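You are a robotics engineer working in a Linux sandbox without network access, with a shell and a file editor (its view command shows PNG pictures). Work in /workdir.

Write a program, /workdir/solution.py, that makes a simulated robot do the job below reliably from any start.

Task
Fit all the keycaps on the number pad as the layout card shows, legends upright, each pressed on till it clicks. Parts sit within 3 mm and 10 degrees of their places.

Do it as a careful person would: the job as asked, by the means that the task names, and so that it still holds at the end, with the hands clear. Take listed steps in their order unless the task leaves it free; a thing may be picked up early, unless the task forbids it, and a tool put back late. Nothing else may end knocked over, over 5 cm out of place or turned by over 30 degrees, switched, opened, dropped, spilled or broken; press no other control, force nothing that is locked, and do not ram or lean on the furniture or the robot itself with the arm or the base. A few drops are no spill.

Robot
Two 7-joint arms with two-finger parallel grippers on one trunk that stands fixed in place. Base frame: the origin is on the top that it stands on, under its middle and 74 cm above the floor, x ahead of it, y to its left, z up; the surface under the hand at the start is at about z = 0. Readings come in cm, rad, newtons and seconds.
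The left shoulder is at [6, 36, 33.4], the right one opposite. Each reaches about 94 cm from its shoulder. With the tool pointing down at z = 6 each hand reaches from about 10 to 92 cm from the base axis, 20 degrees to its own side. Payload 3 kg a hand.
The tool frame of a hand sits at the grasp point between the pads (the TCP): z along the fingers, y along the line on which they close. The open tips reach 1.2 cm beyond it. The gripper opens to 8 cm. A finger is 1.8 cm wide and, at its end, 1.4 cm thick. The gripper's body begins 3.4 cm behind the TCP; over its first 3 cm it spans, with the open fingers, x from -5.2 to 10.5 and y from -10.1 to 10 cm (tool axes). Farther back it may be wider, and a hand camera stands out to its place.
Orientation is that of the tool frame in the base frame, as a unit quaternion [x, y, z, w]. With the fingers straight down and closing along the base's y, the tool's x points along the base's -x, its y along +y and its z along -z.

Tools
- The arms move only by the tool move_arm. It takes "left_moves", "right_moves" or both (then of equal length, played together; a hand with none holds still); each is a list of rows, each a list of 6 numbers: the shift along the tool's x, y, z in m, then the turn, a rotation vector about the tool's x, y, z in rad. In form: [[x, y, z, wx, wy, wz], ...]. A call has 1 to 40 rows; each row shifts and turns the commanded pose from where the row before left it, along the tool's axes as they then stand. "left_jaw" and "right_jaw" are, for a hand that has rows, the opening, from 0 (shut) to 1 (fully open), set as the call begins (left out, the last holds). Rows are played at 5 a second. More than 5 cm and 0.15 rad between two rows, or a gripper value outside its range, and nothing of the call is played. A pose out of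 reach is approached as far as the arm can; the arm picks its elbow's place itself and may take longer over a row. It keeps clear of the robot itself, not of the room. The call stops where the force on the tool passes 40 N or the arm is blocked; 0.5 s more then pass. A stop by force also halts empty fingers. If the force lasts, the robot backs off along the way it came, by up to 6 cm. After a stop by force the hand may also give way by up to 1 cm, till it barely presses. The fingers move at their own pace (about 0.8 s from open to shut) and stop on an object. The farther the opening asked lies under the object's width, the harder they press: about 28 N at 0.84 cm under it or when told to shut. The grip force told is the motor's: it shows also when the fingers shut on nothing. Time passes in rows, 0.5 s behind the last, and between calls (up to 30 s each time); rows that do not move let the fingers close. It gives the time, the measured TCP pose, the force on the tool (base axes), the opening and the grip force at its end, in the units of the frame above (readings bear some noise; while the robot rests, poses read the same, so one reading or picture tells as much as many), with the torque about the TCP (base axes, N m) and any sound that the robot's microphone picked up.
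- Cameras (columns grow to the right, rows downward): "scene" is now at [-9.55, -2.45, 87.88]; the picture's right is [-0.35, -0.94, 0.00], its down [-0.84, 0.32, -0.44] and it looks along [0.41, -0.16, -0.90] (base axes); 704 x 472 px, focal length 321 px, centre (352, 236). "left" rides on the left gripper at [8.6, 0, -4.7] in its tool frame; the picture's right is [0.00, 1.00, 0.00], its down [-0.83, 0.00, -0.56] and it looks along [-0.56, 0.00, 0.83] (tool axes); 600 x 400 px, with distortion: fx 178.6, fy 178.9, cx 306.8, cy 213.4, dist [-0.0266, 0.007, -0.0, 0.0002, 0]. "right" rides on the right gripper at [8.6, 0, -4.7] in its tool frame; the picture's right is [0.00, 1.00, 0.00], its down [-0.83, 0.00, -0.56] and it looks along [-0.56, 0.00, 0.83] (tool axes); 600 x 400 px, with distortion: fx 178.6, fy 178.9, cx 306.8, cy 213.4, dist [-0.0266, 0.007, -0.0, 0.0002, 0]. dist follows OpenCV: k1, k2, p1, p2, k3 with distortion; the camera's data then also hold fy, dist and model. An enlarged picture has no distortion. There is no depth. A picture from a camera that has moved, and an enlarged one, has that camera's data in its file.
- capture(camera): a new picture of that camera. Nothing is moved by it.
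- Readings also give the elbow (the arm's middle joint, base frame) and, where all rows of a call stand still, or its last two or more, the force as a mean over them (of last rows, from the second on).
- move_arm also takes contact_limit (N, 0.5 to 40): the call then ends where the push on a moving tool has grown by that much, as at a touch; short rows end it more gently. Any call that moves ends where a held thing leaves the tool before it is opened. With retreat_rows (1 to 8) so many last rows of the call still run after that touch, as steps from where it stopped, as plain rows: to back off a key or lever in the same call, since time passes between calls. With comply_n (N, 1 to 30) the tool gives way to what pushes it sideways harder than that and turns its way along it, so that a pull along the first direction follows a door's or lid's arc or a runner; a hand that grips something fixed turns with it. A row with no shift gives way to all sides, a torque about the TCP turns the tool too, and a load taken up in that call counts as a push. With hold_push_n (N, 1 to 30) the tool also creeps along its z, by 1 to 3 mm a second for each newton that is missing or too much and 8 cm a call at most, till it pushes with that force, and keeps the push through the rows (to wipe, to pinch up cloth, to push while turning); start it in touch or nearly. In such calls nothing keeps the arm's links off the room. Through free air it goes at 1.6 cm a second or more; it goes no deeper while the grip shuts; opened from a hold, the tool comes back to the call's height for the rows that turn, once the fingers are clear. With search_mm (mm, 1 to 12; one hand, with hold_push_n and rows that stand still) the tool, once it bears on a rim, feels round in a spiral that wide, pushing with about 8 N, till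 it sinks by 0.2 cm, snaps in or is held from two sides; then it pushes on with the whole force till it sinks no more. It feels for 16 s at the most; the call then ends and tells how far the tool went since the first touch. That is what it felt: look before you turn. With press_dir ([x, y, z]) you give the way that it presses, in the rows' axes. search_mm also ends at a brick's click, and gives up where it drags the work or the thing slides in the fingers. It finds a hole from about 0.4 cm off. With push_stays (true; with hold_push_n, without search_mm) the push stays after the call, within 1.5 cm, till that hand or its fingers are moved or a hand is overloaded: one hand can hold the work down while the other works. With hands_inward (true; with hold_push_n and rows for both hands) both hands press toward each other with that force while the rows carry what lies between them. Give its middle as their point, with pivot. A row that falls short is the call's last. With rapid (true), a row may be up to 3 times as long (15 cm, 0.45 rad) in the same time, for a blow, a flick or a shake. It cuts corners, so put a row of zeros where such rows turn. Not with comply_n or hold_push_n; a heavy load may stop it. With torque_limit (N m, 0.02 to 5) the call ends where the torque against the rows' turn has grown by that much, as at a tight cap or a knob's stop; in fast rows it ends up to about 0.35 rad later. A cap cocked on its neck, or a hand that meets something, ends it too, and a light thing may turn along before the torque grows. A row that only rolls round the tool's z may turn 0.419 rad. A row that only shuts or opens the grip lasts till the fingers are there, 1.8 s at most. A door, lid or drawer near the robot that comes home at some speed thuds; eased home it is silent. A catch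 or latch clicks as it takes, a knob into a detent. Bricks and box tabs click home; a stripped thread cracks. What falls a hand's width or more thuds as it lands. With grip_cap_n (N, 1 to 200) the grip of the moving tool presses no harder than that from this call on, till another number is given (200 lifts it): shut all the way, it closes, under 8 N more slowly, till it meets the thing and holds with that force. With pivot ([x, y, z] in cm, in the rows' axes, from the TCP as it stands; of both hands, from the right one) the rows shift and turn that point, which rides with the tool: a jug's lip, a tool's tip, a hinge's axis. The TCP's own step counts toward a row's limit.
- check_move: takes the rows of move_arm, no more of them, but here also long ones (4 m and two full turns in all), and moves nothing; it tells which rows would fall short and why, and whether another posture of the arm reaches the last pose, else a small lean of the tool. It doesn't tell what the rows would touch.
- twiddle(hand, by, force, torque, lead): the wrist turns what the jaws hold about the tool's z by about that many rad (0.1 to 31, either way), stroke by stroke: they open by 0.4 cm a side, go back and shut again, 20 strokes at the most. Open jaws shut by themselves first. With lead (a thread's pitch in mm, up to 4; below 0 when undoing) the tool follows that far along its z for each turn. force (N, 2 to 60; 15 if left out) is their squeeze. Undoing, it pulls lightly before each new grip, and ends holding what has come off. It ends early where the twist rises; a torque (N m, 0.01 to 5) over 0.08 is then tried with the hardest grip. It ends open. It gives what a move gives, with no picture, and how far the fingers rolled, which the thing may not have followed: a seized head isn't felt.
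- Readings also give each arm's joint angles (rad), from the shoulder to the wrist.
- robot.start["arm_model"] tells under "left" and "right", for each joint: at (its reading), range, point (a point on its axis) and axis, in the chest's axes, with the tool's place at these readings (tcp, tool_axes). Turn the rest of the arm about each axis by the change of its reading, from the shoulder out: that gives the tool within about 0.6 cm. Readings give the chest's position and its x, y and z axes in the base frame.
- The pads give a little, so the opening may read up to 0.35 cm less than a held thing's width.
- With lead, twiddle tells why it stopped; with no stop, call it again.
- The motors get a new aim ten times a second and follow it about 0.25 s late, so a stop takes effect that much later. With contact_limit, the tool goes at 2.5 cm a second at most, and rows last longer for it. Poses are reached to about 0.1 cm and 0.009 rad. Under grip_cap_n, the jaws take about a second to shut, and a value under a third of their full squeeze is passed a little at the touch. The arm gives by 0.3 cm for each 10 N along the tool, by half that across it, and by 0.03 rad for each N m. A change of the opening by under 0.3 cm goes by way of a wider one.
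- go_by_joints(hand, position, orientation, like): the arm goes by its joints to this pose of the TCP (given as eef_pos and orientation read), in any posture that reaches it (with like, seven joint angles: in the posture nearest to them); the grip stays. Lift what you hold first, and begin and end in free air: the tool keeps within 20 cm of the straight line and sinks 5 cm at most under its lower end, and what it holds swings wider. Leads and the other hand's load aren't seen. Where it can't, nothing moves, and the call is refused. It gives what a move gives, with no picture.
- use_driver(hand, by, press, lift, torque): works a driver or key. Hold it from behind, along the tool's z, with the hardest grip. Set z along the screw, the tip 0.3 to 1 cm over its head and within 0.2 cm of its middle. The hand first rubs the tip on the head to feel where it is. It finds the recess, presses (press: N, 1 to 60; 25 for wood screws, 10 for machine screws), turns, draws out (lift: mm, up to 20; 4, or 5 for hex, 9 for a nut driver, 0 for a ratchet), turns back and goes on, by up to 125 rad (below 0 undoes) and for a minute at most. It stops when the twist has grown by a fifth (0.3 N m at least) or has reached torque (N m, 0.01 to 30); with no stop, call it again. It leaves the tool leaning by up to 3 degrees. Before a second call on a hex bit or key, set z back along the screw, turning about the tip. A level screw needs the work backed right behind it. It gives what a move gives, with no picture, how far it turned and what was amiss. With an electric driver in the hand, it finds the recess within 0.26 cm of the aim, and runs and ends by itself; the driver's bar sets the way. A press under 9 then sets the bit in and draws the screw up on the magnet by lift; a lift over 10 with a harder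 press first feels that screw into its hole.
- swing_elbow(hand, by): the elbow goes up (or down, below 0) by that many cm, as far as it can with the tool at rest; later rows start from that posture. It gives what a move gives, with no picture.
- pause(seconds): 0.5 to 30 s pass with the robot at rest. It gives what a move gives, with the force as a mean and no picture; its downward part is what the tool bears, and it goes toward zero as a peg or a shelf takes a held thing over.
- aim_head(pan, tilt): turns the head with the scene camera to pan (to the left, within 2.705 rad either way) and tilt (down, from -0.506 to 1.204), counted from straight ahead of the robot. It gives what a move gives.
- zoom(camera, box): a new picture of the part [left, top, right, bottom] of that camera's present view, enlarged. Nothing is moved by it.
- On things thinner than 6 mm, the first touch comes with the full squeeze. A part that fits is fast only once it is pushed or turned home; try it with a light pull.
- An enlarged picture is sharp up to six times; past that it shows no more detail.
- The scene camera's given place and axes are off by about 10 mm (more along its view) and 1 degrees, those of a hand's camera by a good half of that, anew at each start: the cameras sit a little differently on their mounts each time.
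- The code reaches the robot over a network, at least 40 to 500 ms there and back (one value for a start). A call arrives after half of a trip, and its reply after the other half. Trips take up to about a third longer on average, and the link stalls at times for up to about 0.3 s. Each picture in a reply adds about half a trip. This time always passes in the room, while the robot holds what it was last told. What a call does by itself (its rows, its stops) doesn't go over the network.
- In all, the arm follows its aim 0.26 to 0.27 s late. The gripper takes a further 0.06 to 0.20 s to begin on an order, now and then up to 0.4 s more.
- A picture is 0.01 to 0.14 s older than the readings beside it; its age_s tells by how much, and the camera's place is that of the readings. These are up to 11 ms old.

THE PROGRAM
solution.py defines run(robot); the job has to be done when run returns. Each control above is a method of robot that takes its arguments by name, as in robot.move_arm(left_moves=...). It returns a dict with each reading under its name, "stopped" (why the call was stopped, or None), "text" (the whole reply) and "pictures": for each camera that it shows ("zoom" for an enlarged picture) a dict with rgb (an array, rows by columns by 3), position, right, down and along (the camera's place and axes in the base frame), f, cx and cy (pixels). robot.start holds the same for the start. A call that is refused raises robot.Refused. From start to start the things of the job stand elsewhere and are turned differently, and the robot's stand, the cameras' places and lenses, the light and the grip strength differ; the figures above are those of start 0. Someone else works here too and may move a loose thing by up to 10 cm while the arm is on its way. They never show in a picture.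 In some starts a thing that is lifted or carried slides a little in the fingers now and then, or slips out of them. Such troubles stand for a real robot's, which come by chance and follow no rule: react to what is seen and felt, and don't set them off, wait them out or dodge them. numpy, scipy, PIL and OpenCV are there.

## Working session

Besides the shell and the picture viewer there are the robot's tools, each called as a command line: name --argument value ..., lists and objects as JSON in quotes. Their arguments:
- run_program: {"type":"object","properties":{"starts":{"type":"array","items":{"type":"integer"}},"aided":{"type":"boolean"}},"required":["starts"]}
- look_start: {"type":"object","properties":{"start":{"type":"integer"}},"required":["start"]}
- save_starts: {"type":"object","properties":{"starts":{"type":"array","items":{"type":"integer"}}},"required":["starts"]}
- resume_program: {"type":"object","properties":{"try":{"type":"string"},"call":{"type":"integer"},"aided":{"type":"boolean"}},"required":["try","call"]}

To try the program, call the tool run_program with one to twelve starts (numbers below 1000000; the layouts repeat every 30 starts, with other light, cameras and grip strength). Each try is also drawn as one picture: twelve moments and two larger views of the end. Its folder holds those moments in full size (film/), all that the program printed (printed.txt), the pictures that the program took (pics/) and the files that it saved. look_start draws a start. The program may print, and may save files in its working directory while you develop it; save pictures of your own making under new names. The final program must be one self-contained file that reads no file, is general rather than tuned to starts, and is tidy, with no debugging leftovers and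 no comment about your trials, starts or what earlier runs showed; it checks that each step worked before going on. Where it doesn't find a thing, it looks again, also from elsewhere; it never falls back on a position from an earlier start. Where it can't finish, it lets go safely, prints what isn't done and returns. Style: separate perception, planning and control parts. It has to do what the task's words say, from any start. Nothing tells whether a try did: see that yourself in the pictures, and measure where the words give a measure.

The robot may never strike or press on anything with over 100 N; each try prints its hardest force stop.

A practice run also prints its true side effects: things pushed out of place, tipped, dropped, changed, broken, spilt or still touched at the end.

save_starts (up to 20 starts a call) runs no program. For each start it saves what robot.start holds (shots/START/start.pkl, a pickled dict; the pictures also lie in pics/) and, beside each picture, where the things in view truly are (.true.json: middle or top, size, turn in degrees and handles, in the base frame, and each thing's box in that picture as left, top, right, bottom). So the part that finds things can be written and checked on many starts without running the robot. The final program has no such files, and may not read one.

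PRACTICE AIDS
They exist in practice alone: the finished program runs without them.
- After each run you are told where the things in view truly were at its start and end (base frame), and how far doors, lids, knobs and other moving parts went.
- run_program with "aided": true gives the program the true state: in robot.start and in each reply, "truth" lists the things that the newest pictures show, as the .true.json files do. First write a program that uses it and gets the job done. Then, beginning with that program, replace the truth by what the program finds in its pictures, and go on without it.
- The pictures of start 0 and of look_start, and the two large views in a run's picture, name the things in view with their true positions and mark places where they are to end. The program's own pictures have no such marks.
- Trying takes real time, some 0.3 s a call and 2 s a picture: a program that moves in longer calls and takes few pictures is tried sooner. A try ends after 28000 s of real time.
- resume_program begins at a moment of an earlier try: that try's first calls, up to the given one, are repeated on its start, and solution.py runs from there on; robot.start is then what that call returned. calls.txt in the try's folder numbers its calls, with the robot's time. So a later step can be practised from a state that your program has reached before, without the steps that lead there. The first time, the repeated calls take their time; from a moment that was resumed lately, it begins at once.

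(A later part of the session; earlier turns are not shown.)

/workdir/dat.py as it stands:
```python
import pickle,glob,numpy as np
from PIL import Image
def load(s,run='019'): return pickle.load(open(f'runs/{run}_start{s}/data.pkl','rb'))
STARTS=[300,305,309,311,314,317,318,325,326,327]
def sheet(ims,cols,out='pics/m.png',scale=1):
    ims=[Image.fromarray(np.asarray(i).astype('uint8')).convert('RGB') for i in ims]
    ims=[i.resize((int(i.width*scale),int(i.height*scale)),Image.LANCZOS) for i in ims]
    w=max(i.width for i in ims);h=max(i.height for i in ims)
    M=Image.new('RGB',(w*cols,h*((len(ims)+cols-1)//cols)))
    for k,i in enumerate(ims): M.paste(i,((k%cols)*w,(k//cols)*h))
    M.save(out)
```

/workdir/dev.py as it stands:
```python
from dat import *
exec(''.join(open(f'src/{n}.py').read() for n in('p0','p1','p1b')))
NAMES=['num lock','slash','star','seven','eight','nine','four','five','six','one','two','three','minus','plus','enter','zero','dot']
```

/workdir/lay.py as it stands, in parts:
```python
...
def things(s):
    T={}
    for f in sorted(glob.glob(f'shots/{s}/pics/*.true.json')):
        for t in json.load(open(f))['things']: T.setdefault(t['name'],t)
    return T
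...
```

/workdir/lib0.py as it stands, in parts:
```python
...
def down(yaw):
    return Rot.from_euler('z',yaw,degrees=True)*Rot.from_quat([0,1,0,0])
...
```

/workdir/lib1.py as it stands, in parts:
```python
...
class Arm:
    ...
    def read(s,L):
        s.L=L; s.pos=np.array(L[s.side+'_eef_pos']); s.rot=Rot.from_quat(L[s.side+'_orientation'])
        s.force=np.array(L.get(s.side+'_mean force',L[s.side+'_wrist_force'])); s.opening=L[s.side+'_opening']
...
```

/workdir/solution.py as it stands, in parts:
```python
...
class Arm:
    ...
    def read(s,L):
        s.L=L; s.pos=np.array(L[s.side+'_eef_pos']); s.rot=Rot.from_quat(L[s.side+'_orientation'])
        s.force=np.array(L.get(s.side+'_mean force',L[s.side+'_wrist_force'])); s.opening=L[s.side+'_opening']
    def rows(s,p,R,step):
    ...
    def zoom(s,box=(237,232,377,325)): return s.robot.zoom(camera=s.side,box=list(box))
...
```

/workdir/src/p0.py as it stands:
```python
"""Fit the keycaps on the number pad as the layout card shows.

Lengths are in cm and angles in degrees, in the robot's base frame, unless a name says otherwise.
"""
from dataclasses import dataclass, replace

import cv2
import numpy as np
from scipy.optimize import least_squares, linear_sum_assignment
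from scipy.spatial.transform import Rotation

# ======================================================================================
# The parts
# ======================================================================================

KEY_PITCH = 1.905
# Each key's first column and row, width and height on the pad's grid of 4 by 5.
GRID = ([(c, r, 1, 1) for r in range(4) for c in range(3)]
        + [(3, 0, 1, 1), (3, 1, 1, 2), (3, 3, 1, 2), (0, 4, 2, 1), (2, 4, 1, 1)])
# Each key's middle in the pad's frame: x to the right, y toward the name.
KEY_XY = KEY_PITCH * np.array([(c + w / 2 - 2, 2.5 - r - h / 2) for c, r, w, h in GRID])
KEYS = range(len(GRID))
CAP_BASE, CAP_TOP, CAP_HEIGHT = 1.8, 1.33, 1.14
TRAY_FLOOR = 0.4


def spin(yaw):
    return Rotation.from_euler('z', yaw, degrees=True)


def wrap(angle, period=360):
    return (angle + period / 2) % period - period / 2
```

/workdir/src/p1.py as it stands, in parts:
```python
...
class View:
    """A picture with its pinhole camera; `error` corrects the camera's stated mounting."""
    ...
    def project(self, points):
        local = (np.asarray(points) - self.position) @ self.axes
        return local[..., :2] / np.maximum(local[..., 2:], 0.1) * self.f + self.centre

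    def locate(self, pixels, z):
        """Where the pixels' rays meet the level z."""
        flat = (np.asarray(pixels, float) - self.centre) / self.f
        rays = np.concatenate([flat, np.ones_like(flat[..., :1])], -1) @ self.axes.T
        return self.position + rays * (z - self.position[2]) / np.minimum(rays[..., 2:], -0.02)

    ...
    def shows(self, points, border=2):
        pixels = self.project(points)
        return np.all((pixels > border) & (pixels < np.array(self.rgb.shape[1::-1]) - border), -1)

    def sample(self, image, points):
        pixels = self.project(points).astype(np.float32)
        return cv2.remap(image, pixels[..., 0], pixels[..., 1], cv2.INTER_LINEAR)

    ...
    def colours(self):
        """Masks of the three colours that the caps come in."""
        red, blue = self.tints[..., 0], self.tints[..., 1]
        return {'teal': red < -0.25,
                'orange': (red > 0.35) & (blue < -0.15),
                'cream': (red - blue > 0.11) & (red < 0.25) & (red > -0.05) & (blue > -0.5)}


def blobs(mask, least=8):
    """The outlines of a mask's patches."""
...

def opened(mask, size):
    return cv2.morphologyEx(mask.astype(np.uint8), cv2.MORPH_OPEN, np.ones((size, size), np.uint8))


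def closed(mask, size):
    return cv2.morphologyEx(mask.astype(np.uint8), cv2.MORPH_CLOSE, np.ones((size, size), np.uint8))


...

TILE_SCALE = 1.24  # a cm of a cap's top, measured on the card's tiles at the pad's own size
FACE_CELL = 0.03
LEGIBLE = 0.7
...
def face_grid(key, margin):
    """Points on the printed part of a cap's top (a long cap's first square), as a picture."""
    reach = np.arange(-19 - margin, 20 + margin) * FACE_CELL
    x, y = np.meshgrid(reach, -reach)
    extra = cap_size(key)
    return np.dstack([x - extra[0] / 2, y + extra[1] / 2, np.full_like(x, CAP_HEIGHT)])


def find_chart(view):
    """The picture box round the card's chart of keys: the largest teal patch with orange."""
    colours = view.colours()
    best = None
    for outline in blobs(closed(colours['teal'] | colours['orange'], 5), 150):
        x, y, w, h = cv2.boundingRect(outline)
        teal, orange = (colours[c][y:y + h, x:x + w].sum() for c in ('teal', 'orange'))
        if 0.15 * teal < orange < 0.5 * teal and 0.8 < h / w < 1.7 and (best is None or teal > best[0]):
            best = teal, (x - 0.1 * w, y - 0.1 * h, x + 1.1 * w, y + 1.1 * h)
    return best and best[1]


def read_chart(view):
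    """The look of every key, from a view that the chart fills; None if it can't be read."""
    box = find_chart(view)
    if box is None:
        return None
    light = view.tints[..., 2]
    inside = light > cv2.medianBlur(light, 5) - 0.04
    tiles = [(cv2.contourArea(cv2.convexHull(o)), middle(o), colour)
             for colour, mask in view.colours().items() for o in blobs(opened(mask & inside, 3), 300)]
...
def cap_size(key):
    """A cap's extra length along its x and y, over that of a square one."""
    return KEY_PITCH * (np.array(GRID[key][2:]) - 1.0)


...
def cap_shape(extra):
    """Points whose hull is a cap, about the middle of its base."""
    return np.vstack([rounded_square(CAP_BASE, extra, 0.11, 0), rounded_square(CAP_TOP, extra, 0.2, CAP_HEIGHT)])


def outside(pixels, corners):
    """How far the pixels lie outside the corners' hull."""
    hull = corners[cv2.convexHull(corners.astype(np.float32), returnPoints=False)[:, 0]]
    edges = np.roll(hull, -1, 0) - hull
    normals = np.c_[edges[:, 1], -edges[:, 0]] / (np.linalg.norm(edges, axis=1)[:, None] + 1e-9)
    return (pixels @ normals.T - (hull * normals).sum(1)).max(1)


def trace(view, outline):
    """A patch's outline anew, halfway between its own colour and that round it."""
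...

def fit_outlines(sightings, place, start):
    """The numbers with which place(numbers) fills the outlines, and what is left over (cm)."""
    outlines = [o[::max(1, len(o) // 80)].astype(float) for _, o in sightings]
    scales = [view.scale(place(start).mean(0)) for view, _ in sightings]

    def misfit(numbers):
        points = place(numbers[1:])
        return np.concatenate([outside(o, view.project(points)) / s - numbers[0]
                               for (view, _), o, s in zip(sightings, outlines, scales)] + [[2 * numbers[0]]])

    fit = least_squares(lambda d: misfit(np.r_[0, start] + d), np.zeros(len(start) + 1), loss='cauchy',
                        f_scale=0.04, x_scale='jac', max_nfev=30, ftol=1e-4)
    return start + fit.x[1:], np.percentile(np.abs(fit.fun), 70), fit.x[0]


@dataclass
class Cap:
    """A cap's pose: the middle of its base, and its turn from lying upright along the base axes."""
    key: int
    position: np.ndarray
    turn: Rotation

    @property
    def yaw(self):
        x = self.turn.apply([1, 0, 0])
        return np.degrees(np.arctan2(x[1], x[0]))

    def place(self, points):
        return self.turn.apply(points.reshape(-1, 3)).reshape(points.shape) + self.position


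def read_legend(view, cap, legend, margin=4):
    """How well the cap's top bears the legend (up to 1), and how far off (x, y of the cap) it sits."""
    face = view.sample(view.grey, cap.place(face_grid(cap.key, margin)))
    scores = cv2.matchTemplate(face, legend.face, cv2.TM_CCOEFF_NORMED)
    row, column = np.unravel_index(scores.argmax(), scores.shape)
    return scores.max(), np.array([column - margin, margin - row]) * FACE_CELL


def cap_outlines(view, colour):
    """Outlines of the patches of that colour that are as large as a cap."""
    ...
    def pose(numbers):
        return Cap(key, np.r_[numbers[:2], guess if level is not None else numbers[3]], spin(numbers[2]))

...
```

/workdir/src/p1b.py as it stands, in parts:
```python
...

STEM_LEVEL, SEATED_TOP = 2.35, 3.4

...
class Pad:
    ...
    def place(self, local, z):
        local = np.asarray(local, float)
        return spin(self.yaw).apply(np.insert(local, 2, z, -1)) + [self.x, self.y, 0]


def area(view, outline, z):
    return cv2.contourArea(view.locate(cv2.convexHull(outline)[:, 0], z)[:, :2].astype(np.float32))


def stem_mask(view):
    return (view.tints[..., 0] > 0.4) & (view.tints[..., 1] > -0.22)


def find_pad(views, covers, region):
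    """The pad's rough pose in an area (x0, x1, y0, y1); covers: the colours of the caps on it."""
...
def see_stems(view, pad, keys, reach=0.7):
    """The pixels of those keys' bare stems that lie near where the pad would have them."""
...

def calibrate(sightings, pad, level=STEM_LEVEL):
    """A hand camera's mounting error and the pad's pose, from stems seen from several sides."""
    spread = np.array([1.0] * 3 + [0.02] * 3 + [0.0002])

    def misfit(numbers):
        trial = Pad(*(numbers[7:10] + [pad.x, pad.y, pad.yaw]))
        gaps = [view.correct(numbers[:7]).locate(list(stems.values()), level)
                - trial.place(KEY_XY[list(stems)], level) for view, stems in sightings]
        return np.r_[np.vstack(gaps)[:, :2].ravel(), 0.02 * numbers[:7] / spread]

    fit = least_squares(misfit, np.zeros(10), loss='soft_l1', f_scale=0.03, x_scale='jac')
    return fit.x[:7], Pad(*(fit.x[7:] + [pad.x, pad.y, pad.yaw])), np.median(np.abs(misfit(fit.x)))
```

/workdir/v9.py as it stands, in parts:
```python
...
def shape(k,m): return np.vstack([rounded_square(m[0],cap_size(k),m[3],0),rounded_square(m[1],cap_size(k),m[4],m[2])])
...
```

```bash
cd /workdir; cat >> src/p1b.py <<'E'

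# ---- standing cards ------------------------------------------------------------------

def find_tents(view):
    """The front foot (two pixels each) of every folded card that stands behind the work."""
    tints = view.tints
    paper = tints[..., 0] - tints[..., 1] + 0.35 * tints[..., 2] > 0.12
    rows, columns = np.mgrid[:paper.shape[0], :paper.shape[1]]
    ground = view.locate(np.dstack([columns, rows]), 0)
    behind = (abs(ground[..., 0] - 54) < 14) & (ground[..., 1] > -42) & (ground[..., 1] < 75)
    feet = []
    for outline in blobs(opened(closed((paper | view.colours()['orange']) & behind, 7), 7), 500):
        hull = cv2.convexHull(view.locate(outline, 0)[:, :2].astype(np.float32))
        corners = cv2.approxPolyDP(hull, 1.0, True)[:, 0]
        edges = [(a, b) for a, b in zip(corners, np.roll(corners, -1, 0))
                 if abs(a[1] - b[1]) > max(10, 1.5 * abs(a[0] - b[0]))]
        if edges:
            foot = min(edges, key=lambda edge: edge[0][0] + edge[1][0])
            feet.append(view.project(np.c_[sorted(foot, key=lambda end: end[1]), [0, 0]]))
    return feet
E
cat > v12.py <<'E'
from dev import *
import lay
ims=[]
for s in STARTS:
    D,T=load(s); v=View(D[0][2]); F=find_tents(v); im=v.rgb.copy()
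    for f in F: cv2.line(im,tuple(f[0].astype(int)),tuple(f[1].astype(int)),(255,0,0),1)
    ims.append(im[90:240,:600]); th=lay.things(s%30); th=th if isinstance(th,dict) else {t['name']:t for t in th}
    print(s,[v.locate(f,0)[:,:2].round(1).tolist() for f in F],[(t['centre'],t['size'],t['yaw']) for n,t in {**th,**T}.items() if 'card' in n or 'leaf' in n], th.get('three keycap',{}).get('centre') if s==311 else '')
sheet(ims,3,scale=.9)
E
python3 v12.py 2>&1 | tail -12
```

```text
300 [[[49.2, -37.8], [47.1, 4.2]], [[54.4, 34.2], [53.6, 65.0]]] [] 
305 [[[48.6, -10.4], [51.8, 3.6]], [[49.3, 6.3], [49.3, 23.0]], [[54.7, 41.4], [55.1, 74.0]]] [] 
309 [[[50.4, -15.0], [51.9, 26.9]], [[56.3, 35.7], [56.2, 74.3]]] [] 
311 [[[51.1, -12.9], [47.4, 27.7]], [[56.0, 42.2], [55.9, 67.1]]] [([56.6, 6.1, 13.3], [42.0, 19.3, 26.5], -84.0)] None
314 [[[45.2, -9.7], [53.3, 31.3]], [[53.7, 42.3], [53.3, 67.0]]] [] 
317 [[[46.0, -11.3], [47.3, 30.4]], [[54.0, 39.0], [53.9, 73.5]]] [([56.3, 5.9, 13.3], [42.0, 19.3, 26.5], -92.0)] 
318 [[[48.7, -28.4], [49.0, -6.3]], [[49.0, -3.8], [49.7, 13.7]], [[54.9, 35.3], [55.2, 74.3]]] [] 
325 [[[47.6, -20.6], [48.4, 2.1]], [[45.7, 4.7], [44.9, 21.9]], [[55.2, 35.1], [55.1, 69.3]]] [] 
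326 [[[55.3, 33.9], [54.9, 74.1]], [[53.3, -22.4], [53.3, -0.4]], [[50.0, 2.1], [48.2, 18.8]]] [([59.4, 0.8, 13.3], [42.0, 19.3, 26.5], -82.0)] 
327 [[[47.9, -24.5], [50.3, -4.4]], [[51.3, -0.2], [53.1, 16.7]], [[53.5, 25.5], [52.7, 66.8]]] [] 
```

View /workdir/pics/m.png

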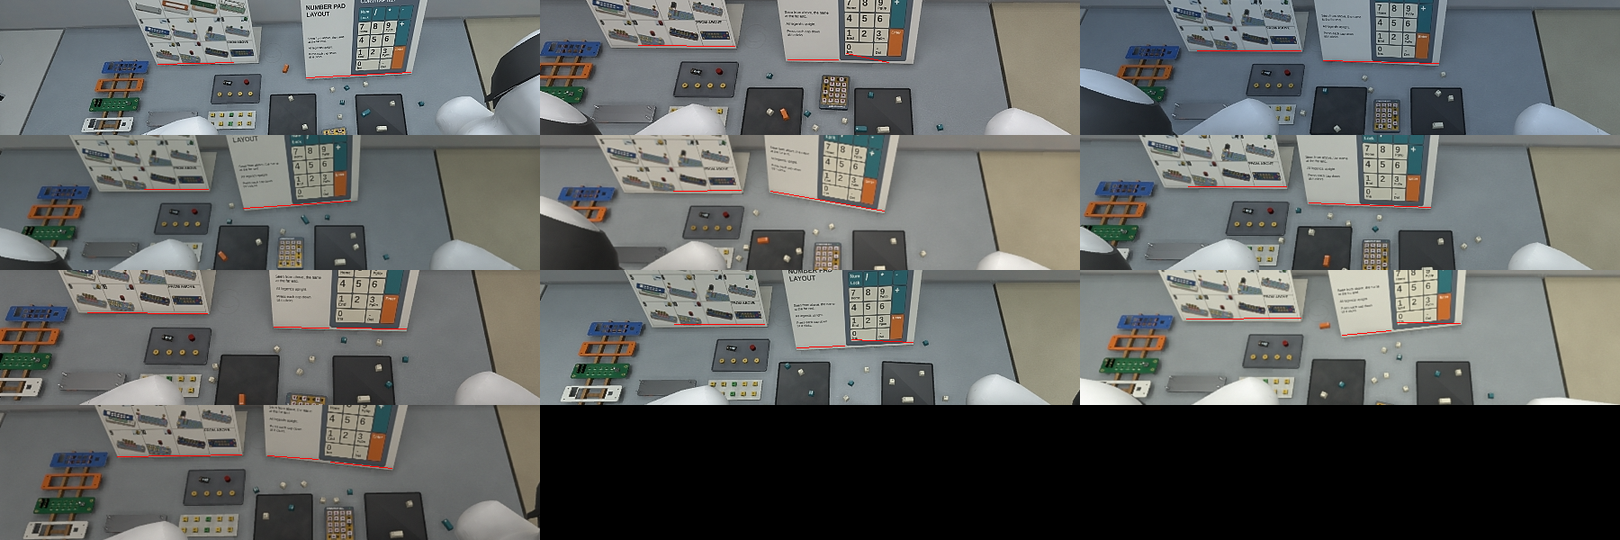

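```bash
cd /workdir; python3 - <<'E'
s=open('src/p1b.py').read()
s=s.replace("""    paper = tints[..., 0] - tints[..., 1] + 0.35 * tints[..., 2] > 0.12
""","""    warmth = tints[..., 0] - tints[..., 1]
    paper = (warmth + 0.35 * tints[..., 2] > 0.11) | (abs(warmth) > 0.08)
""").replace("opened(closed((paper | view.colours()['orange']) & behind, 7), 7), 500","opened(closed(paper & behind, 4), 4), 500").replace("abs(ground[..., 0] - 54) < 14","abs(ground[..., 0] - 55) < 13")
open('src/p1b.py','w').write(s)
E
python3 v12.py 2>&1 | tail -12 | cut -c1-170; cat lay.py | head -20; python3 -c "
import pickle;d=pickle.load(open('shots/0/start.pkl','rb'));print(d['arm_model']['left']); print(d['arm_model']['right']['joints'] if 'joints' in d['arm_model']['right'] else d['arm_model']['right']); print(d.keys())"
```

```text
300 [[[48.3, -38.4], [46.2, 3.5]], [[54.4, 23.2], [52.3, 62.5]]] [] 
305 [[[47.9, -19.0], [48.6, 22.6]], [[54.0, 40.1], [54.0, 73.7]]] [] 
309 [[[49.2, -15.6], [51.1, 26.1]], [[55.9, 34.6], [55.0, 73.6]]] [] 
311 [[[51.1, -16.0], [46.2, 26.5]], [[55.1, 41.0], [54.2, 72.6]]] [([56.6, 6.1, 13.3], [42.0, 19.3, 26.5], -84.0)] None
314 [[[44.5, -10.3], [52.5, 30.6]], [[52.5, 41.5], [52.5, 73.7]]] [] 
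317 [[[45.2, -11.9], [46.6, 29.7]], [[53.2, 38.0], [53.2, 73.6]]] [([56.3, 5.9, 13.3], [42.0, 19.3, 26.5], -92.0)] 
318 [[[47.3, -28.2], [49.7, 13.5]], [[54.2, 34.7], [54.5, 73.9]]] [] 
325 [[[46.5, -21.2], [43.7, 20.8]], [[54.7, 33.6], [53.5, 73.7]]] [] 
326 [[[54.5, 32.9], [54.2, 73.6]], [[52.6, -23.0], [47.1, 17.8]]] [([59.4, 0.8, 13.3], [42.0, 19.3, 26.5], -82.0)] 
327 [[[47.2, -25.0], [53.1, 16.7]], [[53.1, 24.6], [51.6, 65.3]]] [] 
import json,glob,numpy as np
def things(s):
    T={}
    for f in sorted(glob.glob(f'shots/{s}/pics/*.true.json')):
        for t in json.load(open(f))['things']: T.setdefault(t['name'],t)
    return T
if __name__=='__main__':
  for s in range(30):
    T=things(s); caps={k.replace(' keycap',''):v for k,v in T.items() if 'keycap' in k}
    card=[v for k,v in T.items() if 'layout' in k]
    pad=T['number pad']; out=f"{s} n={len(caps)} pad {pad['centre'][:2]} {pad['yaw']}"
    if card:
        c=card[0]; a=np.radians(c['yaw']); ex=np.array([np.cos(a),np.sin(a)]); ey=np.array([-ex[1],ex[0]])
        d=[]
        for k,v in caps.items():
            q=np.array(v['centre'][:2])-c['centre'][:2]; u,w=q@ex,q@ey
            d.append((round(np.hypot(max(0,abs(u)-21),max(0,abs(w)-9.65)),1),round(u),k))
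        out+=f" card {sorted(d)[:3]}"
    P=np.array([v['centre'][:2] for v in caps.values()])
    D=np.linalg.norm(P[:,None]-P[None],axis=2)+np.eye(len(P))*99
{'at': [0.58451, 0.29775, 0.07453, 1.74655, -0.02461, 1.09816, 0.66706], 'range': [[-2.86234, 2.86234], [-1.72788, 1.72788], [-2.86234, 2.86234], [0.10472, 3.03687], [-2.86234, 2.86234], [-0.57596, 3.12414], [-3.64774, 2.07694]], 'point': [[6.0, 36.0, 0.0], [6.0, 36.0, 0.0], [13.73, 30.89, 30.21], [19.95, 26.03, 27.8], [49.89, 2.72, 17.67], [49.89, 2.72, 17.67], [56.8, -2.73, 6.97]], 'axis': [[0.0, 0.0, -1.0], [0.5518, 0.834, 0.0], [-0.2446, 0.1618, -0.956], [0.6097, 0.7924, -0.0219], [-0.6996, 0.5508, 0.4552], [0.6187, 0.7857, 0.0001], [-0.0001, 0.0, 1.0]], 'slides': [False, False, False, False, False, False, False], 'tcp': [56.8, -2.73, -3.03], 'tool_axes': [[-1.0, -0.0001, -0.0001], [-0.0001, 1.0, 0.0], [0.0001, 0.0, -1.0]]}
{'at': [-0.04451, -0.6819, -0.4653, 2.89917, -0.36809, 0.90391, -0.18186], 'range': [[-2.86234, 2.86234], [-1.72788, 1.72788], [-2.86234, 2.86234], [0.10472, 3.03687], [-2.86234, 2.86234], [-0.57596, 3.12414], [-3.64774, 2.07694]], 'point': [[6.0, -36.0, 0.0], [6.0, -36.0, 0.0], [-13.9, -35.11, 24.54], [-8.34, -39.07, 29.18], [25.48, -48.31, 11.48], [25.48, -48.31, 11.48], [34.13, -49.9, 0.78]], 'axis': [[0.0, 0.0, 1.0], [0.0445, 0.999, 0.0], [-0.6297, 0.0281, 0.7764], [0.3878, 0.8773, 0.2828], [0.7728, -0.1423, -0.6184], [0.181, 0.9835, 0.0], [0.0001, 0.0, -1.0]], 'slides': [False, False, False, False, False, False, False], 'tcp': [34.13, -49.9, -9.22], 'tool_axes': [[-1.0, 0.0002, -0.0001], [0.0002, 1.0, 0.0], [0.0001, 0.0, -1.0]]}
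dict_keys(['stopped', 'text', 't', 'left_eef_pos', 'left_orientation', 'left_wrist_force', 'left_moment', 'left_opening', 'left_gripper_force', 'left_joint angles', 'left_elbow', 'right_eef_pos', 'right_orientation', 'right_wrist_force', 'right_moment', 'right_opening', 'right_gripper_force', 'right_joint angles', 'right_elbow', 'chest position', 'chest axes', 'head pan, tilt', 'pictures', 'arm_model'])
```

```bash
cd /workdir; cat > src/p2.py <<'E'

# ======================================================================================
# Planning
# ======================================================================================

# A hand's pose is an array: the TCP's x, y, z, its yaw, and its pitch from pointing down.
# At yaw 0 the camera is on the robot's side; a pitch above 0 raises the camera.
SHOULDERS = {'left': np.array([6.0, 36.0]), 'right': np.array([6.0, -36.0])}
OUTWARD = {'left': 1, 'right': -1}
PITCH = 15
PINCH = np.array([-0.7, 0, 1.2])  # the fingers' low corner, which holds the cap (tool axes)
GRIP_DEPTH = 0.3
TENT_HEIGHT, TENT_DEPTH = 27.0, 19.5


def attitude(yaw, pitch):
    return spin(yaw) * Rotation.from_quat([0, 1, 0, 0]) * Rotation.from_euler('y', pitch, degrees=True)


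def pose_at(point, yaw, pitch=PITCH, part=PINCH):
    """The hand's pose that brings a part of it to a point."""
    return np.r_[point - attitude(yaw, pitch).apply(part), yaw, pitch]


def raised(pose, by):
    return pose + [0, 0, by, 0, 0]


def box_points(xs, ys, zs):
    return np.array(np.meshgrid(xs, ys, zs)).reshape(3, -1).T


def ring_points(radius, zs):
    return np.array([(radius * np.cos(a), radius * np.sin(a), z) for a in np.radians(range(0, 360, 30)) for z in zs])


BACK = -5.2
HAND = np.vstack([box_points([-0.9, 0.9], [-2.8, 2.8], [1.2, -3.4]),
                  box_points([-2.4, 2.4], np.linspace(-10.3, 10.3, 11), [-3.4]),
                  box_points([-3.2, 3.2], np.linspace(-10.3, 10.3, 11), [-6.5, -10]),
                  box_points([BACK], [-3, 0, 3], [-3.4, -6.5, -10]),
                  box_points([6, 8.5, 11], [-2.2, 2.2], [-3.2, -7.5]),
                  ring_points(5.2, [-12, -16, -20, -24, -28])])


def tent_gap(points, foot):
    """How far the points stay from a folded card that stands behind its foot line."""
    along = (foot[1] - foot[0]) / np.linalg.norm(foot[1] - foot[0])
    offset = points[..., :2] - foot.mean(0)
    sideways = abs(offset @ along) - np.linalg.norm(foot[1] - foot[0]) / 2
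    depth = abs(offset @ [along[1], -along[0]] - TENT_DEPTH / 2)
    slope = TENT_DEPTH / 2 / TENT_HEIGHT
    front = (depth - slope * (TENT_HEIGHT - points[..., 2])) / np.hypot(1, slope)
    return np.hypot(np.maximum(front, 0), np.maximum(sideways, 0)) + np.minimum(np.maximum(front, sideways), 0)


def clearance(pose, tents):
    points = attitude(*pose[3:]).apply(HAND) + pose[:3]
    return min([tent_gap(points, foot).min() for foot in tents] + [20.0])


def wrist_yaw(side, point, yaw):
    """That yaw as the wrist can take it at a point, and its margin to the wrist's stops."""
    offset = point[:2] - SHOULDERS[side]
    easiest = np.degrees(np.arctan2(offset[1], offset[0])) - 45 * OUTWARD[side]
    turn = wrap(yaw - easiest)
    return easiest + turn, 164 - abs(turn)
E
cat > v13.py <<'E'
from dev import *
exec(open('src/p2.py').read())
import lay
for BACKV in(-5.2,-3.2):
  HAND[HAND[:,0]<-3.3,0]=np.where(HAND[HAND[:,0]<-3.3,2]>-11,BACKV,HAND[HAND[:,0]<-3.3,0]); print('BACK',BACKV); n=0
  for s in range(30):
    T=lay.things(s); pad=T['number pad']; tp=np.array(pad['centre'])+spin(pad['yaw']).apply([0,-.4,0]); P=Pad(tp[0],tp[1],pad['yaw'])
    tents=[np.array([[54,33.],[54,75]])]
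    for nme,c in T.items():
        if 'layout' in nme: tents.append(np.array([(c['centre']+spin(c['yaw']).apply([u,-9.65,0]))[:2] for u in(21,-21)]))
    if len(tents)<2: print(s,'no card')
    for nme,c in T.items():
        if 'keycap' not in nme: continue
        k=NAMES.index(nme[:-7]); p=np.array(c['centre'])+[0,0,.25]; ex=cap_size(k); best=-9; bp=-9
        for q in range(4):
            if (ex[0] and q%2) or (ex[1] and not q%2): continue
            a=pose_at(p,c['yaw']+90*q); b=pose_at(P.place(KEY_XY[k],3.2),P.yaw+90*q)
            bp=max(bp,clearance(a,tents))
            for side in SHOULDERS:
                if min(np.linalg.norm(x[:2]-SHOULDERS[side]) for x in(a,b))<27: continue
                if min(wrist_yaw(side,x,x[3])[1] for x in(a,b))<12: continue
                best=max(best,min(clearance(a,tents),clearance(b,tents)))
        n+=1
        if best<1.5: print(s,nme,c['centre'],c['yaw'],'direct',round(best,1),'pick',round(bp,1))
  print(n)
E
python3 v13.py
```

```text
BACK -5.2
0 no card
1 no card
2 no card
3 no card
4 no card
5 no card
6 no card
7 no card
8 no card
9 no card
10 no card
11 star keycap [42.3, -4.3, 0.6] -6.0 direct 1.0 pick 1.0
11 nine keycap [47.2, 31.1, 0.6] 14.0 direct -1.9 pick -1.9
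11 plus keycap [41.3, 3.7, 0.6] -58.0 direct 0.1 pick 0.1
12 no card
13 no card
13 one keycap [48.4, 40.4, 0.6] -169.0 direct 1.0 pick 1.0
14 no card
15 no card
16 no card
17 slash keycap [45.0, 30.2, 0.6] -85.0 direct 1.1 pick 1.1
17 nine keycap [42.9, 19.1, 0.6] 159.0 direct -0.5 pick -0.5
17 two keycap [42.3, 2.7, 0.6] -13.0 direct -0.3 pick -0.3
18 no card
19 no card
20 no card
21 no card
22 no card
23 no card
24 no card
25 no card
26 two keycap [44.5, 0.7, 0.6] -101.0 direct 0.3 pick 0.3
26 three keycap [42.4, 5.5, 0.6] -23.0 direct 0.2 pick 0.2
26 enter keycap [52.1, 26.6, 0.6] -169.0 direct -2.4 pick -2.4
27 no card
28 six keycap [42.7, 25.7, 0.6] -64.0 direct 0.3 pick 0.3
29 no card
439
BACK -3.2
0 no card
1 no card
2 no card
3 no card
4 no card
5 no card
6 no card
7 no card
8 no card
9 no card
10 no card
11 nine keycap [47.2, 31.1, 0.6] 14.0 direct -1.8 pick -1.8
11 plus keycap [41.3, 3.7, 0.6] -58.0 direct 0.1 pick 0.1
12 no card
13 no card
14 no card
15 no card
16 no card
17 slash keycap [45.0, 30.2, 0.6] -85.0 direct 1.1 pick 1.1
17 nine keycap [42.9, 19.1, 0.6] 159.0 direct -0.2 pick -0.2
17 two keycap [42.3, 2.7, 0.6] -13.0 direct 0.7 pick 0.7
18 no card
19 no card
20 no card
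21 no card
22 no card
23 no card
24 no card
25 no card
26 two keycap [44.5, 0.7, 0.6] -101.0 direct 0.3 pick 0.3
26 three keycap [42.4, 5.5, 0.6] -23.0 direct 0.2 pick 0.2
26 enter keycap [52.1, 26.6, 0.6] -169.0 direct -2.4 pick -2.4
27 no card
28 six keycap [42.7, 25.7, 0.6] -64.0 direct 0.3 pick 0.3
29 no card
439
```

```bash
cd /workdir; python3 - <<'E'
s=open('src/p1.py').read()
a=s.index('def fit_outlines'); 
s=s[:a]+'''def fit_outlines(sightings, place, start):
    """The numbers with which the points place(numbers) fill the outlines, and the misfit in cm."""
    outlines = [o[::max(1, len(o) // 80)].astype(float) for _, o in sightings]
    scales = [view.scale(place(start).mean(0)) for view, _ in sightings]

    def misfit(change):
        points, bleed = place(start + change[1:]), change[0]
        return np.concatenate([outside(outline, view.project(points)) / scale - bleed
                               for (view, _), outline, scale in zip(sightings, outlines, scales)] + [[2 * bleed]])

    fit = least_squares(misfit, np.zeros(len(start) + 1), loss='cauchy', f_scale=0.04, x_scale='jac',
                        max_nfev=30, ftol=1e-4)
    return start + fit.x[1:], np.percentile(np.abs(fit.fun), 70)


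@dataclass
class Cap:
    """A cap's pose (the middle of its base, and its turn) and the outline that it was seen by."""
    key: int
    position: np.ndarray
    turn: Rotation
    sighting: tuple = None

    @property
    def yaw(self):
        x = self.turn.apply([1, 0, 0])
        return np.degrees(np.arctan2(x[1], x[0]))

    def place(self, points):
        points = np.asarray(points, float)
        return self.turn.apply(points.reshape(-1, 3)).reshape(points.shape) + self.position


def read_legend(view, cap, legend, margin=4):
    """How well the cap's top bears the legend (up to 1), and where that puts the cap."""
    face = view.sample(view.grey, cap.place(face_grid(cap.key, margin)))
    scores = cv2.matchTemplate(face, legend.face, cv2.TM_CCOEFF_NORMED)
    row, column = np.unravel_index(scores.argmax(), scores.shape)
    return scores.max(), cap.place(np.array([column - margin, margin - row, 0]) * FACE_CELL)


def cap_outlines(view, colour):
    """Outlines of the patches of that colour that are as large as a cap."""
    scale = view.scale(view.locate(np.array(view.rgb.shape[1::-1]) / 2, 0.6))
    coloured = view.colours()[colour]
    mask = closed(opened(coloured, 2), max(3, int(0.3 * scale)))
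    for patch in blobs(mask):
        if cv2.contourArea(patch) < 14 * scale ** 2:
            cv2.fillPoly(mask, [patch], 1)
    outlines = []
    for patch in blobs(opened(mask, max(3, int(0.3 * scale))), 0.4 * scale ** 2):
        if 1.2 < area(view, patch, 0.6) < 14 and view.shows(view.locate(patch, 0.6), 3).all():
            if coloured[cv2.fillPoly(np.zeros_like(mask), [patch], 1) > 0].mean() > 0.6:
                outlines.append(trace(view, patch))
    return outlines


def fit_cap(sightings, cap, free_level=False):
    """The cap, shifted and turned about the vertical till it fills the outlines; and the misfit."""
    shape = cap_shape(cap_size(cap.key))

    def moved(change):
        return replace(cap, position=cap.position + np.r_[change[:2], change[3] if free_level else 0],
                       turn=spin(change[2]) * cap.turn, sighting=sightings[-1])

    change, misfit = fit_outlines(sightings, lambda c: moved(c).place(shape), np.zeros(3 + free_level))
    return moved(change), misfit


def fit_upright(view, outline, key):
    """An upright cap of that key's size in an outline; which way its legend faces is left open."""
    level = TRAY_FLOOR / 2
    centre, sides, angle = cv2.minAreaRect(view.locate(outline, level + 0.45)[:, :2].astype(np.float32))
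    extra = cap_size(key)
    if (sides[0] > sides[1]) != (extra[0] > extra[1]):
        angle += 90
    return min((fit_cap([(view, outline)], Cap(key, np.r_[centre, level], spin(angle + off)))
                for off in ((0,) if extra.any() else (0, 45))), key=lambda fit: fit[1])


def best_reading(view, cap, key, legends):
    """A fitted cap taken for that key: its score, and its pose with the legend's way up."""
    same = np.array_equal(cap_size(key), cap_size(cap.key))
    quarters = range(4) if not cap_size(key).any() else (0, 2) if same else (1, 3)
    trials = [replace(cap, key=key, turn=spin(cap.yaw + 90 * q)) for q in quarters]
    return max(((read_legend(view, trial, legends[key])[0], trial) for trial in trials), key=lambda r: r[0])


def find_caps(views, legends, keys):
    """The upright caps of those keys that the views show, by key."""
    spots = []
    for view in views:
        for colour in {legends[key].colour for key in keys}:
            for outline in cap_outlines(view, colour):
                long = area(view, outline, 0.6) > 6.2
                alike = [k for k in KEYS if legends[k].colour == colour and cap_size(k).any() == long]
                cap, misfit = fit_upright(view, outline, alike[0]) if alike else (None, np.inf)
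                if misfit < 0.12:
                    readings = {k: best_reading(view, cap, k, legends) for k in alike}
                    spots.append((max(score for score, _ in readings.values()), cap.position, readings))
    distinct = []
    for spot in sorted(spots, key=lambda spot: -spot[0]):
        if spot[0] > LEGIBLE and all(np.linalg.norm(spot[1] - other[1]) > 1.2 for other in distinct):
            distinct.append(spot)
    scores = np.array([[spot[2].get(k, [0])[0] for k in KEYS] for spot in distinct]).reshape(-1, len(KEYS))
    return {key: distinct[i][2][key][1] for i, key in zip(*linear_sum_assignment(-scores))
            if key in keys and scores[i, key] > max(LEGIBLE, distinct[i][0] - 0.04)}


def measure_cap(far, near):
    """A cap's exact pose from two sightings: both tell what it stands on, the near one where."""
    cap, _ = fit_cap([far.sighting, near.sighting], near, free_level=True)
    floor = min((0, TRAY_FLOOR), key=lambda level: abs(level - cap.position[2]))
    if abs(floor - cap.position[2]) < 0.35:
        cap = replace(cap, position=np.r_[cap.position[:2], floor])
    return fit_cap([near.sighting], cap)

'''
s=s.replace("def opened(",'''def area(view, outline, z):
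    """An outline's area in square cm, if it lies at the level z."""
    return cv2.contourArea(view.locate(cv2.convexHull(outline)[:, 0], z)[:, :2].astype(np.float32))


def opened(''')
s=s.replace("def read_chart(view):","def read_chart(view):")
open('src/p1.py','w').write(s)

s=open('src/p1b.py').read()
a=s.index('def area('); b=s.index('def stem_mask'); s=s[:a]+s[b:]
s=s.replace("STEM_LEVEL, SEATED_TOP = 2.35, 3.4","STEM_LEVEL = 2.35\nSEATED_LEVEL, RESTING_LEVEL = 2.24, 2.4  # a cap's base: clicked home, and loose on its stem\nSEATED_TOP = SEATED_LEVEL + CAP_HEIGHT")
s=s.replace("""+ [self.x, self.y, 0]

""","""+ [self.x, self.y, 0]

    def cap(self, key, level=SEATED_LEVEL):
        return Cap(key, self.place(KEY_XY[key], level), spin(self.yaw))

""")
s=s.replace("    return best\n","    return best[1] if best[0] > 10.5 else None\n")
s=s.replace("def calibrate(sightings, pad, level=STEM_LEVEL):","""def track_pad(view, pad, seated, legends, in_the_way):
    \"\"\"The pad's exact pose from its stems and seated caps, with the keys seen; None if it has gone.

    in_the_way: points whose hull hides a part of the picture.
    \"\"\"
    screen = view.project(in_the_way)

    def in_sight(key):
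        point = pad.place(KEY_XY[key], SEATED_TOP if key in seated else STEM_LEVEL)
        ray, scale = view.position - point, view.scale(point)
        return (view.shows(point, 0.8 * scale) and outside(view.project(point[None]), screen)[0] > 0.4 * scale
                and np.hypot(*ray[:2]) < 0.9 * ray[2])

    expected = [key for key in KEYS if in_sight(key)]
    stems = see_stems(view, pad, [key for key in expected if key not in seated])
    marks = {key: (view.locate(pixel, STEM_LEVEL), 1.0) for key, pixel in stems.items()}
    for key in set(expected) & set(seated):
        score, position = read_legend(view, pad.cap(key), legends[key], margin=16)
        if score > LEGIBLE:
            marks[key] = position, 0.3
    if not marks or len(marks) < 0.65 * len(expected):
        return None, []

    def misfit(change):
        trial = Pad(*(change + [pad.x, pad.y, pad.yaw]))
        gaps = [weight * (place - trial.place(KEY_XY[key], 0))[:2] for key, (place, weight) in marks.items()]
        return np.r_[np.ravel(gaps), 0.02 * change]

    change = least_squares(misfit, np.zeros(3), loss='soft_l1', f_scale=0.03).x
    return Pad(*(change + [pad.x, pad.y, pad.yaw])), list(marks)


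def calibrate(sightings, pad, level=STEM_LEVEL):""")
s=s.replace('''"""The front foot (two pixels each) of every folded card that stands behind the work."""''','''"""The ends of the front foot of every folded card that stands behind the work."""''')
s=s.replace("feet.append(view.project(np.c_[sorted(foot, key=lambda end: end[1]), [0, 0]]))","feet.append(np.array(sorted(foot, key=lambda end: end[1]), float))")
s+='''

class SceneMap:
    """Turns places that the scene camera gives into true ones, learnt from the hands' cameras."""

    def __init__(self):
        self.seen, self.true = [], []
        self.terms = np.zeros((3, 2))

    @staticmethod
    def basis(points):
        return np.insert((np.asarray(points)[..., :2] - [28, 0]) / 100, 2, 1, -1)

    def __call__(self, points):
        return np.asarray(points)[..., :2] + self.basis(points) @ self.terms

    def learn(self, seen, true):
        self.seen.append(seen[:2])
        self.true.append(true[:2])
        basis = self.basis(self.seen)
        self.terms = np.linalg.solve(basis.T @ basis + 0.006 * np.eye(3),
                                     basis.T @ (np.array(self.true) - self.seen))
'''
open('src/p1b.py','w').write(s)
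E
cat > src/p2.py <<'E'

# ======================================================================================
# Planning
# ======================================================================================

# A hand's pose is an array: the TCP's x, y, z, its yaw, and its pitch from pointing down.
# At yaw 0 the camera is on the robot's side; a pitch above 0 raises the camera.
SHOULDERS = {'left': np.array([6.0, 36.0]), 'right': np.array([6.0, -36.0])}
OUTWARD = {'left': 1, 'right': -1}
CAMERA = np.array([8.6, 0, -4.7])
PINCH = np.array([-0.7, 0, 1.2])  # the fingers' low corner, which holds the cap (tool axes)
PRESS = np.array([-0.9, 0, 1.2])
PITCH = 15  # leaning thus, the fingers dip between seated caps with a corner only
GRIP_DEPTH = 0.3
HOVER_LEVEL = 4.9  # a carried cap's base passes over the pad and leaves its stem in sight
FAR_LOOK, NEAR_LOOK = 11.0, 2.7
TENT_HEIGHT, TENT_DEPTH = 27.0, 19.5
TENT_MARGIN, FINGER_MARGIN = 1.3, 0.15


def attitude(yaw, pitch):
    return spin(yaw) * Rotation.from_quat([0, 1, 0, 0]) * Rotation.from_euler('y', pitch, degrees=True)


def pose_at(point, yaw, pitch=PITCH, part=PINCH):
    """The hand's pose that brings a part of it to a point."""
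    return np.r_[point - attitude(yaw, pitch).apply(part), yaw, pitch]


def raised(pose, by):
    return pose + [0, 0, by, 0, 0]


def box_points(xs, ys, zs):
    return np.array(np.meshgrid(xs, ys, zs)).reshape(3, -1).T


def finger_points(opening):
    half = np.vstack([box_points([-0.9, 0, 0.9], opening / 2 + np.array([0, 0.7, 1.4]), [1.2]),
                      box_points([-0.9, 0, 0.9], [opening / 2 + 1.9], [-0.7]),
                      box_points([-1, 0, 1], [opening / 2 + 2.6], [-3.4])])
    return np.vstack([half, half * [1, -1, 1]])


HAND = np.vstack([box_points([-2.4, 2.4], np.linspace(-10.3, 10.3, 11), [-3.4]),
                  box_points([-3.2, 3.2], np.linspace(-10.3, 10.3, 11), [-6.5, -10]),
                  box_points([-5.2], [-3, 0, 3], [-3.4, -6.5, -10]),
                  box_points([6, 8.5, 11], [-2.2, 2.2], [-3.2, -7.5]),
                  [(5.2 * np.cos(a), 5.2 * np.sin(a), z) for a in np.radians(range(0, 360, 30))
                   for z in range(-28, -11, 4)]])


def tent_gap(points, foot):
    """How far the points stay from a folded card that stands behind its foot line."""
    along = (foot[1] - foot[0]) / np.linalg.norm(foot[1] - foot[0])
    offset = points[:, :2] - foot.mean(0)
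    sideways = abs(offset @ along) - np.linalg.norm(foot[1] - foot[0]) / 2
    depth = abs(offset @ [along[1], -along[0]] - TENT_DEPTH / 2)
    slope = TENT_DEPTH / 2 / TENT_HEIGHT
    front = (depth - slope * (TENT_HEIGHT - points[:, 2])) / np.hypot(1, slope)
    return np.hypot(np.maximum(front, 0), np.maximum(sideways, 0)) + np.minimum(np.maximum(front, sideways), 0)


def box_gap(points, centre, turn, half):
    beyond = abs(turn.inv().apply(points - centre)) - half
    return np.linalg.norm(np.maximum(beyond, 0), axis=1) + np.minimum(beyond.max(1), 0)


@dataclass
class Bench:
    """What stands on the work top."""
    tents: list
    pad: Pad
    caps: dict

    def gap(self, points, but=None):
        """How far the points stay from the pad and the loose caps."""
        turn = spin(self.pad.yaw)
        boxes = [(self.pad.place([0, 0.4], 0), turn, [4.5, 5.85, 1.6]), (self.pad.place([0, 0], 0), turn, [3.8, 4.8, 3.5])]
        boxes += [(cap.place([0, 0, CAP_HEIGHT / 2]), cap.turn, np.r_[0.8 + cap_size(key) / 2, CAP_HEIGHT / 2])
                  for key, cap in self.caps.items() if key != but]
        return min(box_gap(points, *box).min() for box in boxes)

    def room(self, pose, opening=3.0):
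        """The hand's room from the standing cards, beyond the margin."""
        points = attitude(*pose[3:]).apply(np.vstack([HAND, finger_points(opening)])) + pose[:3]
        return min([tent_gap(points, foot).min() for foot in self.tents] + [20.0]) - TENT_MARGIN

    def room_to_grip(self, pose, opening, key):
        """The same for a hand that is down at a cap, with the things that lie round it."""
        turn = attitude(*pose[3:])
        body, fingers = turn.apply(HAND) + pose[:3], turn.apply(finger_points(opening)) + pose[:3]
        return min(self.room(pose, opening), self.gap(body, key) - 0.3, body[:, 2].min() - 2.2,
                   4 * (self.gap(fingers, key) - FINGER_MARGIN))


def wrist_yaw(side, point, yaw):
    """That yaw as the wrist can take it at a point, and its margin to the wrist's stops."""
    offset = point[:2] - SHOULDERS[side]
    easiest = np.degrees(np.arctan2(offset[1], offset[0])) - 45 * OUTWARD[side]
    turn = wrap(yaw - easiest)
    return easiest + turn, 164 - abs(turn)


def for_arm(side, pose):
    return np.r_[pose[:3], wrist_yaw(side, pose, pose[3])[0], pose[4]]


def strain(side, pose):
    """How awkward a pose is for an arm: 0 is easy, infinite is out of the question."""
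    reach, margin = np.linalg.norm(pose[:2] - SHOULDERS[side]), wrist_yaw(side, pose, pose[3])[1]
    if reach < 24 or margin < 6:
        return np.inf
    return max(0, 36 - reach) / 8 + max(0, reach - 68) / 8 + max(0, 60 - margin) / 30


def routes(bench, start, goal):
    """Ways from one pose to another that keep clear of the standing cards, simplest first."""
    def drawn_in(pose, x, lift):
        return np.r_[x, pose[1], max(start[2], goal[2]) + lift, pose[3:]]

    level = max(start[2], goal[2])
    ways = [[np.r_[start[:2], level, start[3:]], np.r_[goal[:2], level, goal[3:]]],
            [drawn_in(start, min(start[0], 31), 0), drawn_in(goal, min(goal[0], 31), 0)]]
    for lift in (0, 10):
        middle_ = np.r_[28, np.clip((start[1] + goal[1]) / 2, -8, 8), level + lift]
        ways.append([drawn_in(start, start[0], lift), np.r_[middle_, start[3:]], np.r_[middle_, goal[3:]],
                     drawn_in(goal, goal[0], lift)])
        ways.append([drawn_in(start, start[0], lift), drawn_in(start, 30, lift), drawn_in(goal, 30, lift),
                     drawn_in(goal, goal[0], lift)])
    high = max(0, TENT_HEIGHT + 5 - level)
    ways.append([drawn_in(start, start[0], high), drawn_in(goal, goal[0], high)])
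    least = min(0, bench.room(start) - 0.1, bench.room(goal) - 0.1)
    for way in ways:
        poses = [start] + way + [goal]
        if all(bench.room(pose) > least for a, b in zip(poses, poses[1:])
               for pose in np.linspace(a, b, 2 + int(abs(a - b)[:3].max() / 2 + abs(a - b)[3:].max() / 10))):
            yield poses[1:]


@dataclass
class Grip:
    """A way to take a cap: the hand's yaw against the cap's, its pitch, and the fingers' opening."""
    twist: float
    pitch: float = PITCH
    opening: float = 2.2

    @property
    def part(self):
        return PINCH if self.pitch == PITCH else np.array([-0.7 * np.sign(self.pitch), 0, 1.2])

    def pose(self, side, cap):
        point = cap.position + [0, 0, CAP_HEIGHT - GRIP_DEPTH]
        return for_arm(side, pose_at(point, cap.yaw + self.twist, self.pitch, self.part))


def seating_grips(bench, side, cap):
    """Grips with which the arm can put the cap straight on its stem, with their costs."""
    extra = cap_size(cap.key)
    options = []
    for twist in (0, 180) if extra[0] else (90, 270) if extra[1] else (0, 90, 180, 270):
        grip = Grip(twist)
        take, put = grip.pose(side, cap), grip.pose(side, bench.pad.cap(cap.key))
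        room = min(bench.room_to_grip(take, grip.opening, cap.key), bench.room(put))
        cost = strain(side, take) + strain(side, put) + max(0, 4 - room) / 2 + abs(take[3] - put[3]) / 400
        if room > 0 and cost < np.inf:
            options.append((cost, grip))
    return sorted(options, key=lambda option: option[0])


def fetching_grips(bench, side, cap):
    """Grips, also askew, that will do to take a cap out of a tight place, with their costs."""
    extra = cap_size(cap.key)
    options = []
    for twist in range(0, 360, 15):
        askew = abs(wrap(twist, 90))
        across = abs(np.array([np.sin(np.radians(twist)), np.cos(np.radians(twist))]))
        if extra @ across > 0.6 * extra.sum() and askew > 15:
            continue
        for pitch in (PITCH, 0, -12):
            grip = Grip(twist, pitch, 0.8 + across @ (1.45 + extra))
            take = grip.pose(side, cap)
            room = bench.room_to_grip(take, grip.opening, cap.key)
            cost = strain(side, take) + max(0, 2.5 - room) + askew / 20 + (pitch < 0) / 2 + extra @ across / 4
            if room > -0.5 and cost < np.inf:
                options.append((cost, grip))
    return sorted(options, key=lambda option: option[0])


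def free_spots(bench, key):
    """Places in the middle of the work top with room all round, roomiest first."""
    spots = [np.array([x, y, 0.0]) for x in np.arange(16, 37, 2.0) for y in np.arange(-20, 21, 2.0)]
    rooms = [min(bench.gap(spot[None] + [0, 0, 0.5], key), 4.5) - np.hypot(spot[0] - 27, spot[1]) / 20 for spot in spots]
    return [spots[i] for i in np.argsort(rooms)[::-1]]


def looking_poses(bench, side, point, height):
    """Poses from which the hand's camera looks down on a point from that height, best first."""
    options = []
    for yaw in range(0, 360, 30):
        for draw_in in (0, 0.35, 0.7):
            eye = point + draw_in * np.clip([28 - point[0], -point[1], 0], -height, height) + [0, 0, height]
            pose = for_arm(side, pose_at(eye, yaw, PITCH, CAMERA))
            ray = attitude(*pose[3:]).inv().apply(point - eye)
            if bench.room(pose) > 1.5 and -0.75 < ray[0] / ray[2] < 0.45 and strain(side, pose) < np.inf:
                options.append((strain(side, pose) + 3 * draw_in + max(0, 20 - pose[0]) / 5, pose))
    return [pose for _, pose in sorted(options, key=lambda option: option[0])]


def calibration_poses(bench, side):
    """Groups of poses round the pad; one of each group is to be visited."""
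    centre = bench.pad.place([0, 0], 0)
    easiest = wrist_yaw(side, centre, -100 * OUTWARD[side])[0]
    groups = []
    for turn, pitch, height, aside in ((120, 15, 12, 0), (60, 15, 15, 4), (60, 5, 10, -4), (0, 15, 9, 0),
                                       (-50, 25, 12, 4), (-50, 15, 15, -4), (-110, 15, 11, 0)):
        group = []
        for share, draw_in, lift in ((1, 0, 0), (1, 0.4, 3), (0.7, 0.4, 3), (0.7, 0.8, 6), (0.3, 0.8, 6)):
            yaw = easiest + share * turn * OUTWARD[side]
            point = centre + spin(yaw).apply([2, aside, height + lift]) + draw_in * (np.array([28, 0, 0]) - centre)
            pose = np.r_[point, yaw, pitch]
            if bench.room(pose) > 2.5 and strain(side, pose) < np.inf:
                group.append(pose)
        groups.append(group)
    return groups
E
cat > src/p3.py <<'E'

# ======================================================================================
# Control
# ======================================================================================

class Setback(Exception):
    """A step did not work; the job goes on from what can be seen afterwards."""


class Arm:
    """One arm with its gripper and camera."""

    def __init__(self, robot, side):
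        self.robot, self.side = robot, side
        self.lens = robot.start['pictures'][side]
        self.camera_error = None
        self.clicked = False
        self.parked = False
        self.pose = np.zeros(5)
        self.read(robot.start)
        self.resume()

    def read(self, reply):
        self.position = np.array(reply[self.side + '_eef_pos'])
        self.turn = Rotation.from_quat(reply[self.side + '_orientation'])
        self.force = np.array(reply.get(self.side + '_mean force', reply[self.side + '_wrist_force']))
        self.opening = reply[self.side + '_opening']
        self.clicked |= any('heard' in line and ('snap' in line or 'click' in line)
                            for line in reply['text'].splitlines())

    def measured(self):
        y = self.turn.apply([0, 1, 0])
        yaw = np.degrees(np.arctan2(-y[0], y[1]))
        z = (spin(-yaw) * self.turn).apply([0, 0, 1])
        return np.r_[self.position, self.pose[3] + wrap(yaw - self.pose[3]), np.degrees(np.arctan2(-z[0], -z[2]))]

    def resume(self):
        """Take the measured pose for the commanded one."""
        self.aim, self.pose = (self.position, self.turn), self.measured()

    def at(self, part):
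        return self.position + self.turn.apply(part)

    def rows(self, poses, step, sweep):
        """Rows through the poses, each with the commanded pose that it leads to."""
        (position, turn), last, rows = self.aim, self.pose, []
        for pose in poses:
            count = np.ceil(max(np.linalg.norm(pose[:3] - last[:3]) / step, np.linalg.norm(pose[3:] - last[3:]) / sweep))
            for between in np.linspace(last, pose, int(count) + 1)[1:]:
                shift = np.round(turn.inv().apply(between[:3] - position) / 100, 4)
                twist = np.round((turn.inv() * attitude(*between[3:])).as_rotvec(), 3)
                position, turn = position + 100 * turn.apply(shift), turn * Rotation.from_rotvec(twist)
                rows.append((np.r_[shift, twist].tolist(), (position, turn), between))
            last = pose
        return rows

    def reaches(self, poses):
        rows = [row for row, _, _ in self.rows(poses, 25, 50)]
        try:
            return not rows or 'fall short' not in self.robot.check_move(**{self.side + '_moves': rows})['text']
        except self.robot.Refused:
            return False

    def move(self, poses, step=4.5, opening=None, still=0, **options):
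        """Play the way through the poses; gives why it was stopped, or None."""
        rows = self.rows(poses, step, 7.5)
        rows += [([0.0] * 6, *(rows[-1][1:] if rows else (self.aim, self.pose)))] * still
        if opening is not None:
            options[self.side + '_jaw'] = opening / 8
        for first in range(0, len(rows), 40):
            batch = rows[first:first + 40]
            reply = self.robot.move_arm(**{self.side + '_moves': [row for row, _, _ in batch]}, **options)
            self.read(reply)
            self.aim, self.pose = batch[-1][1:]
            if reply['stopped']:
                if 'measured' in reply['stopped']:
                    self.resume()
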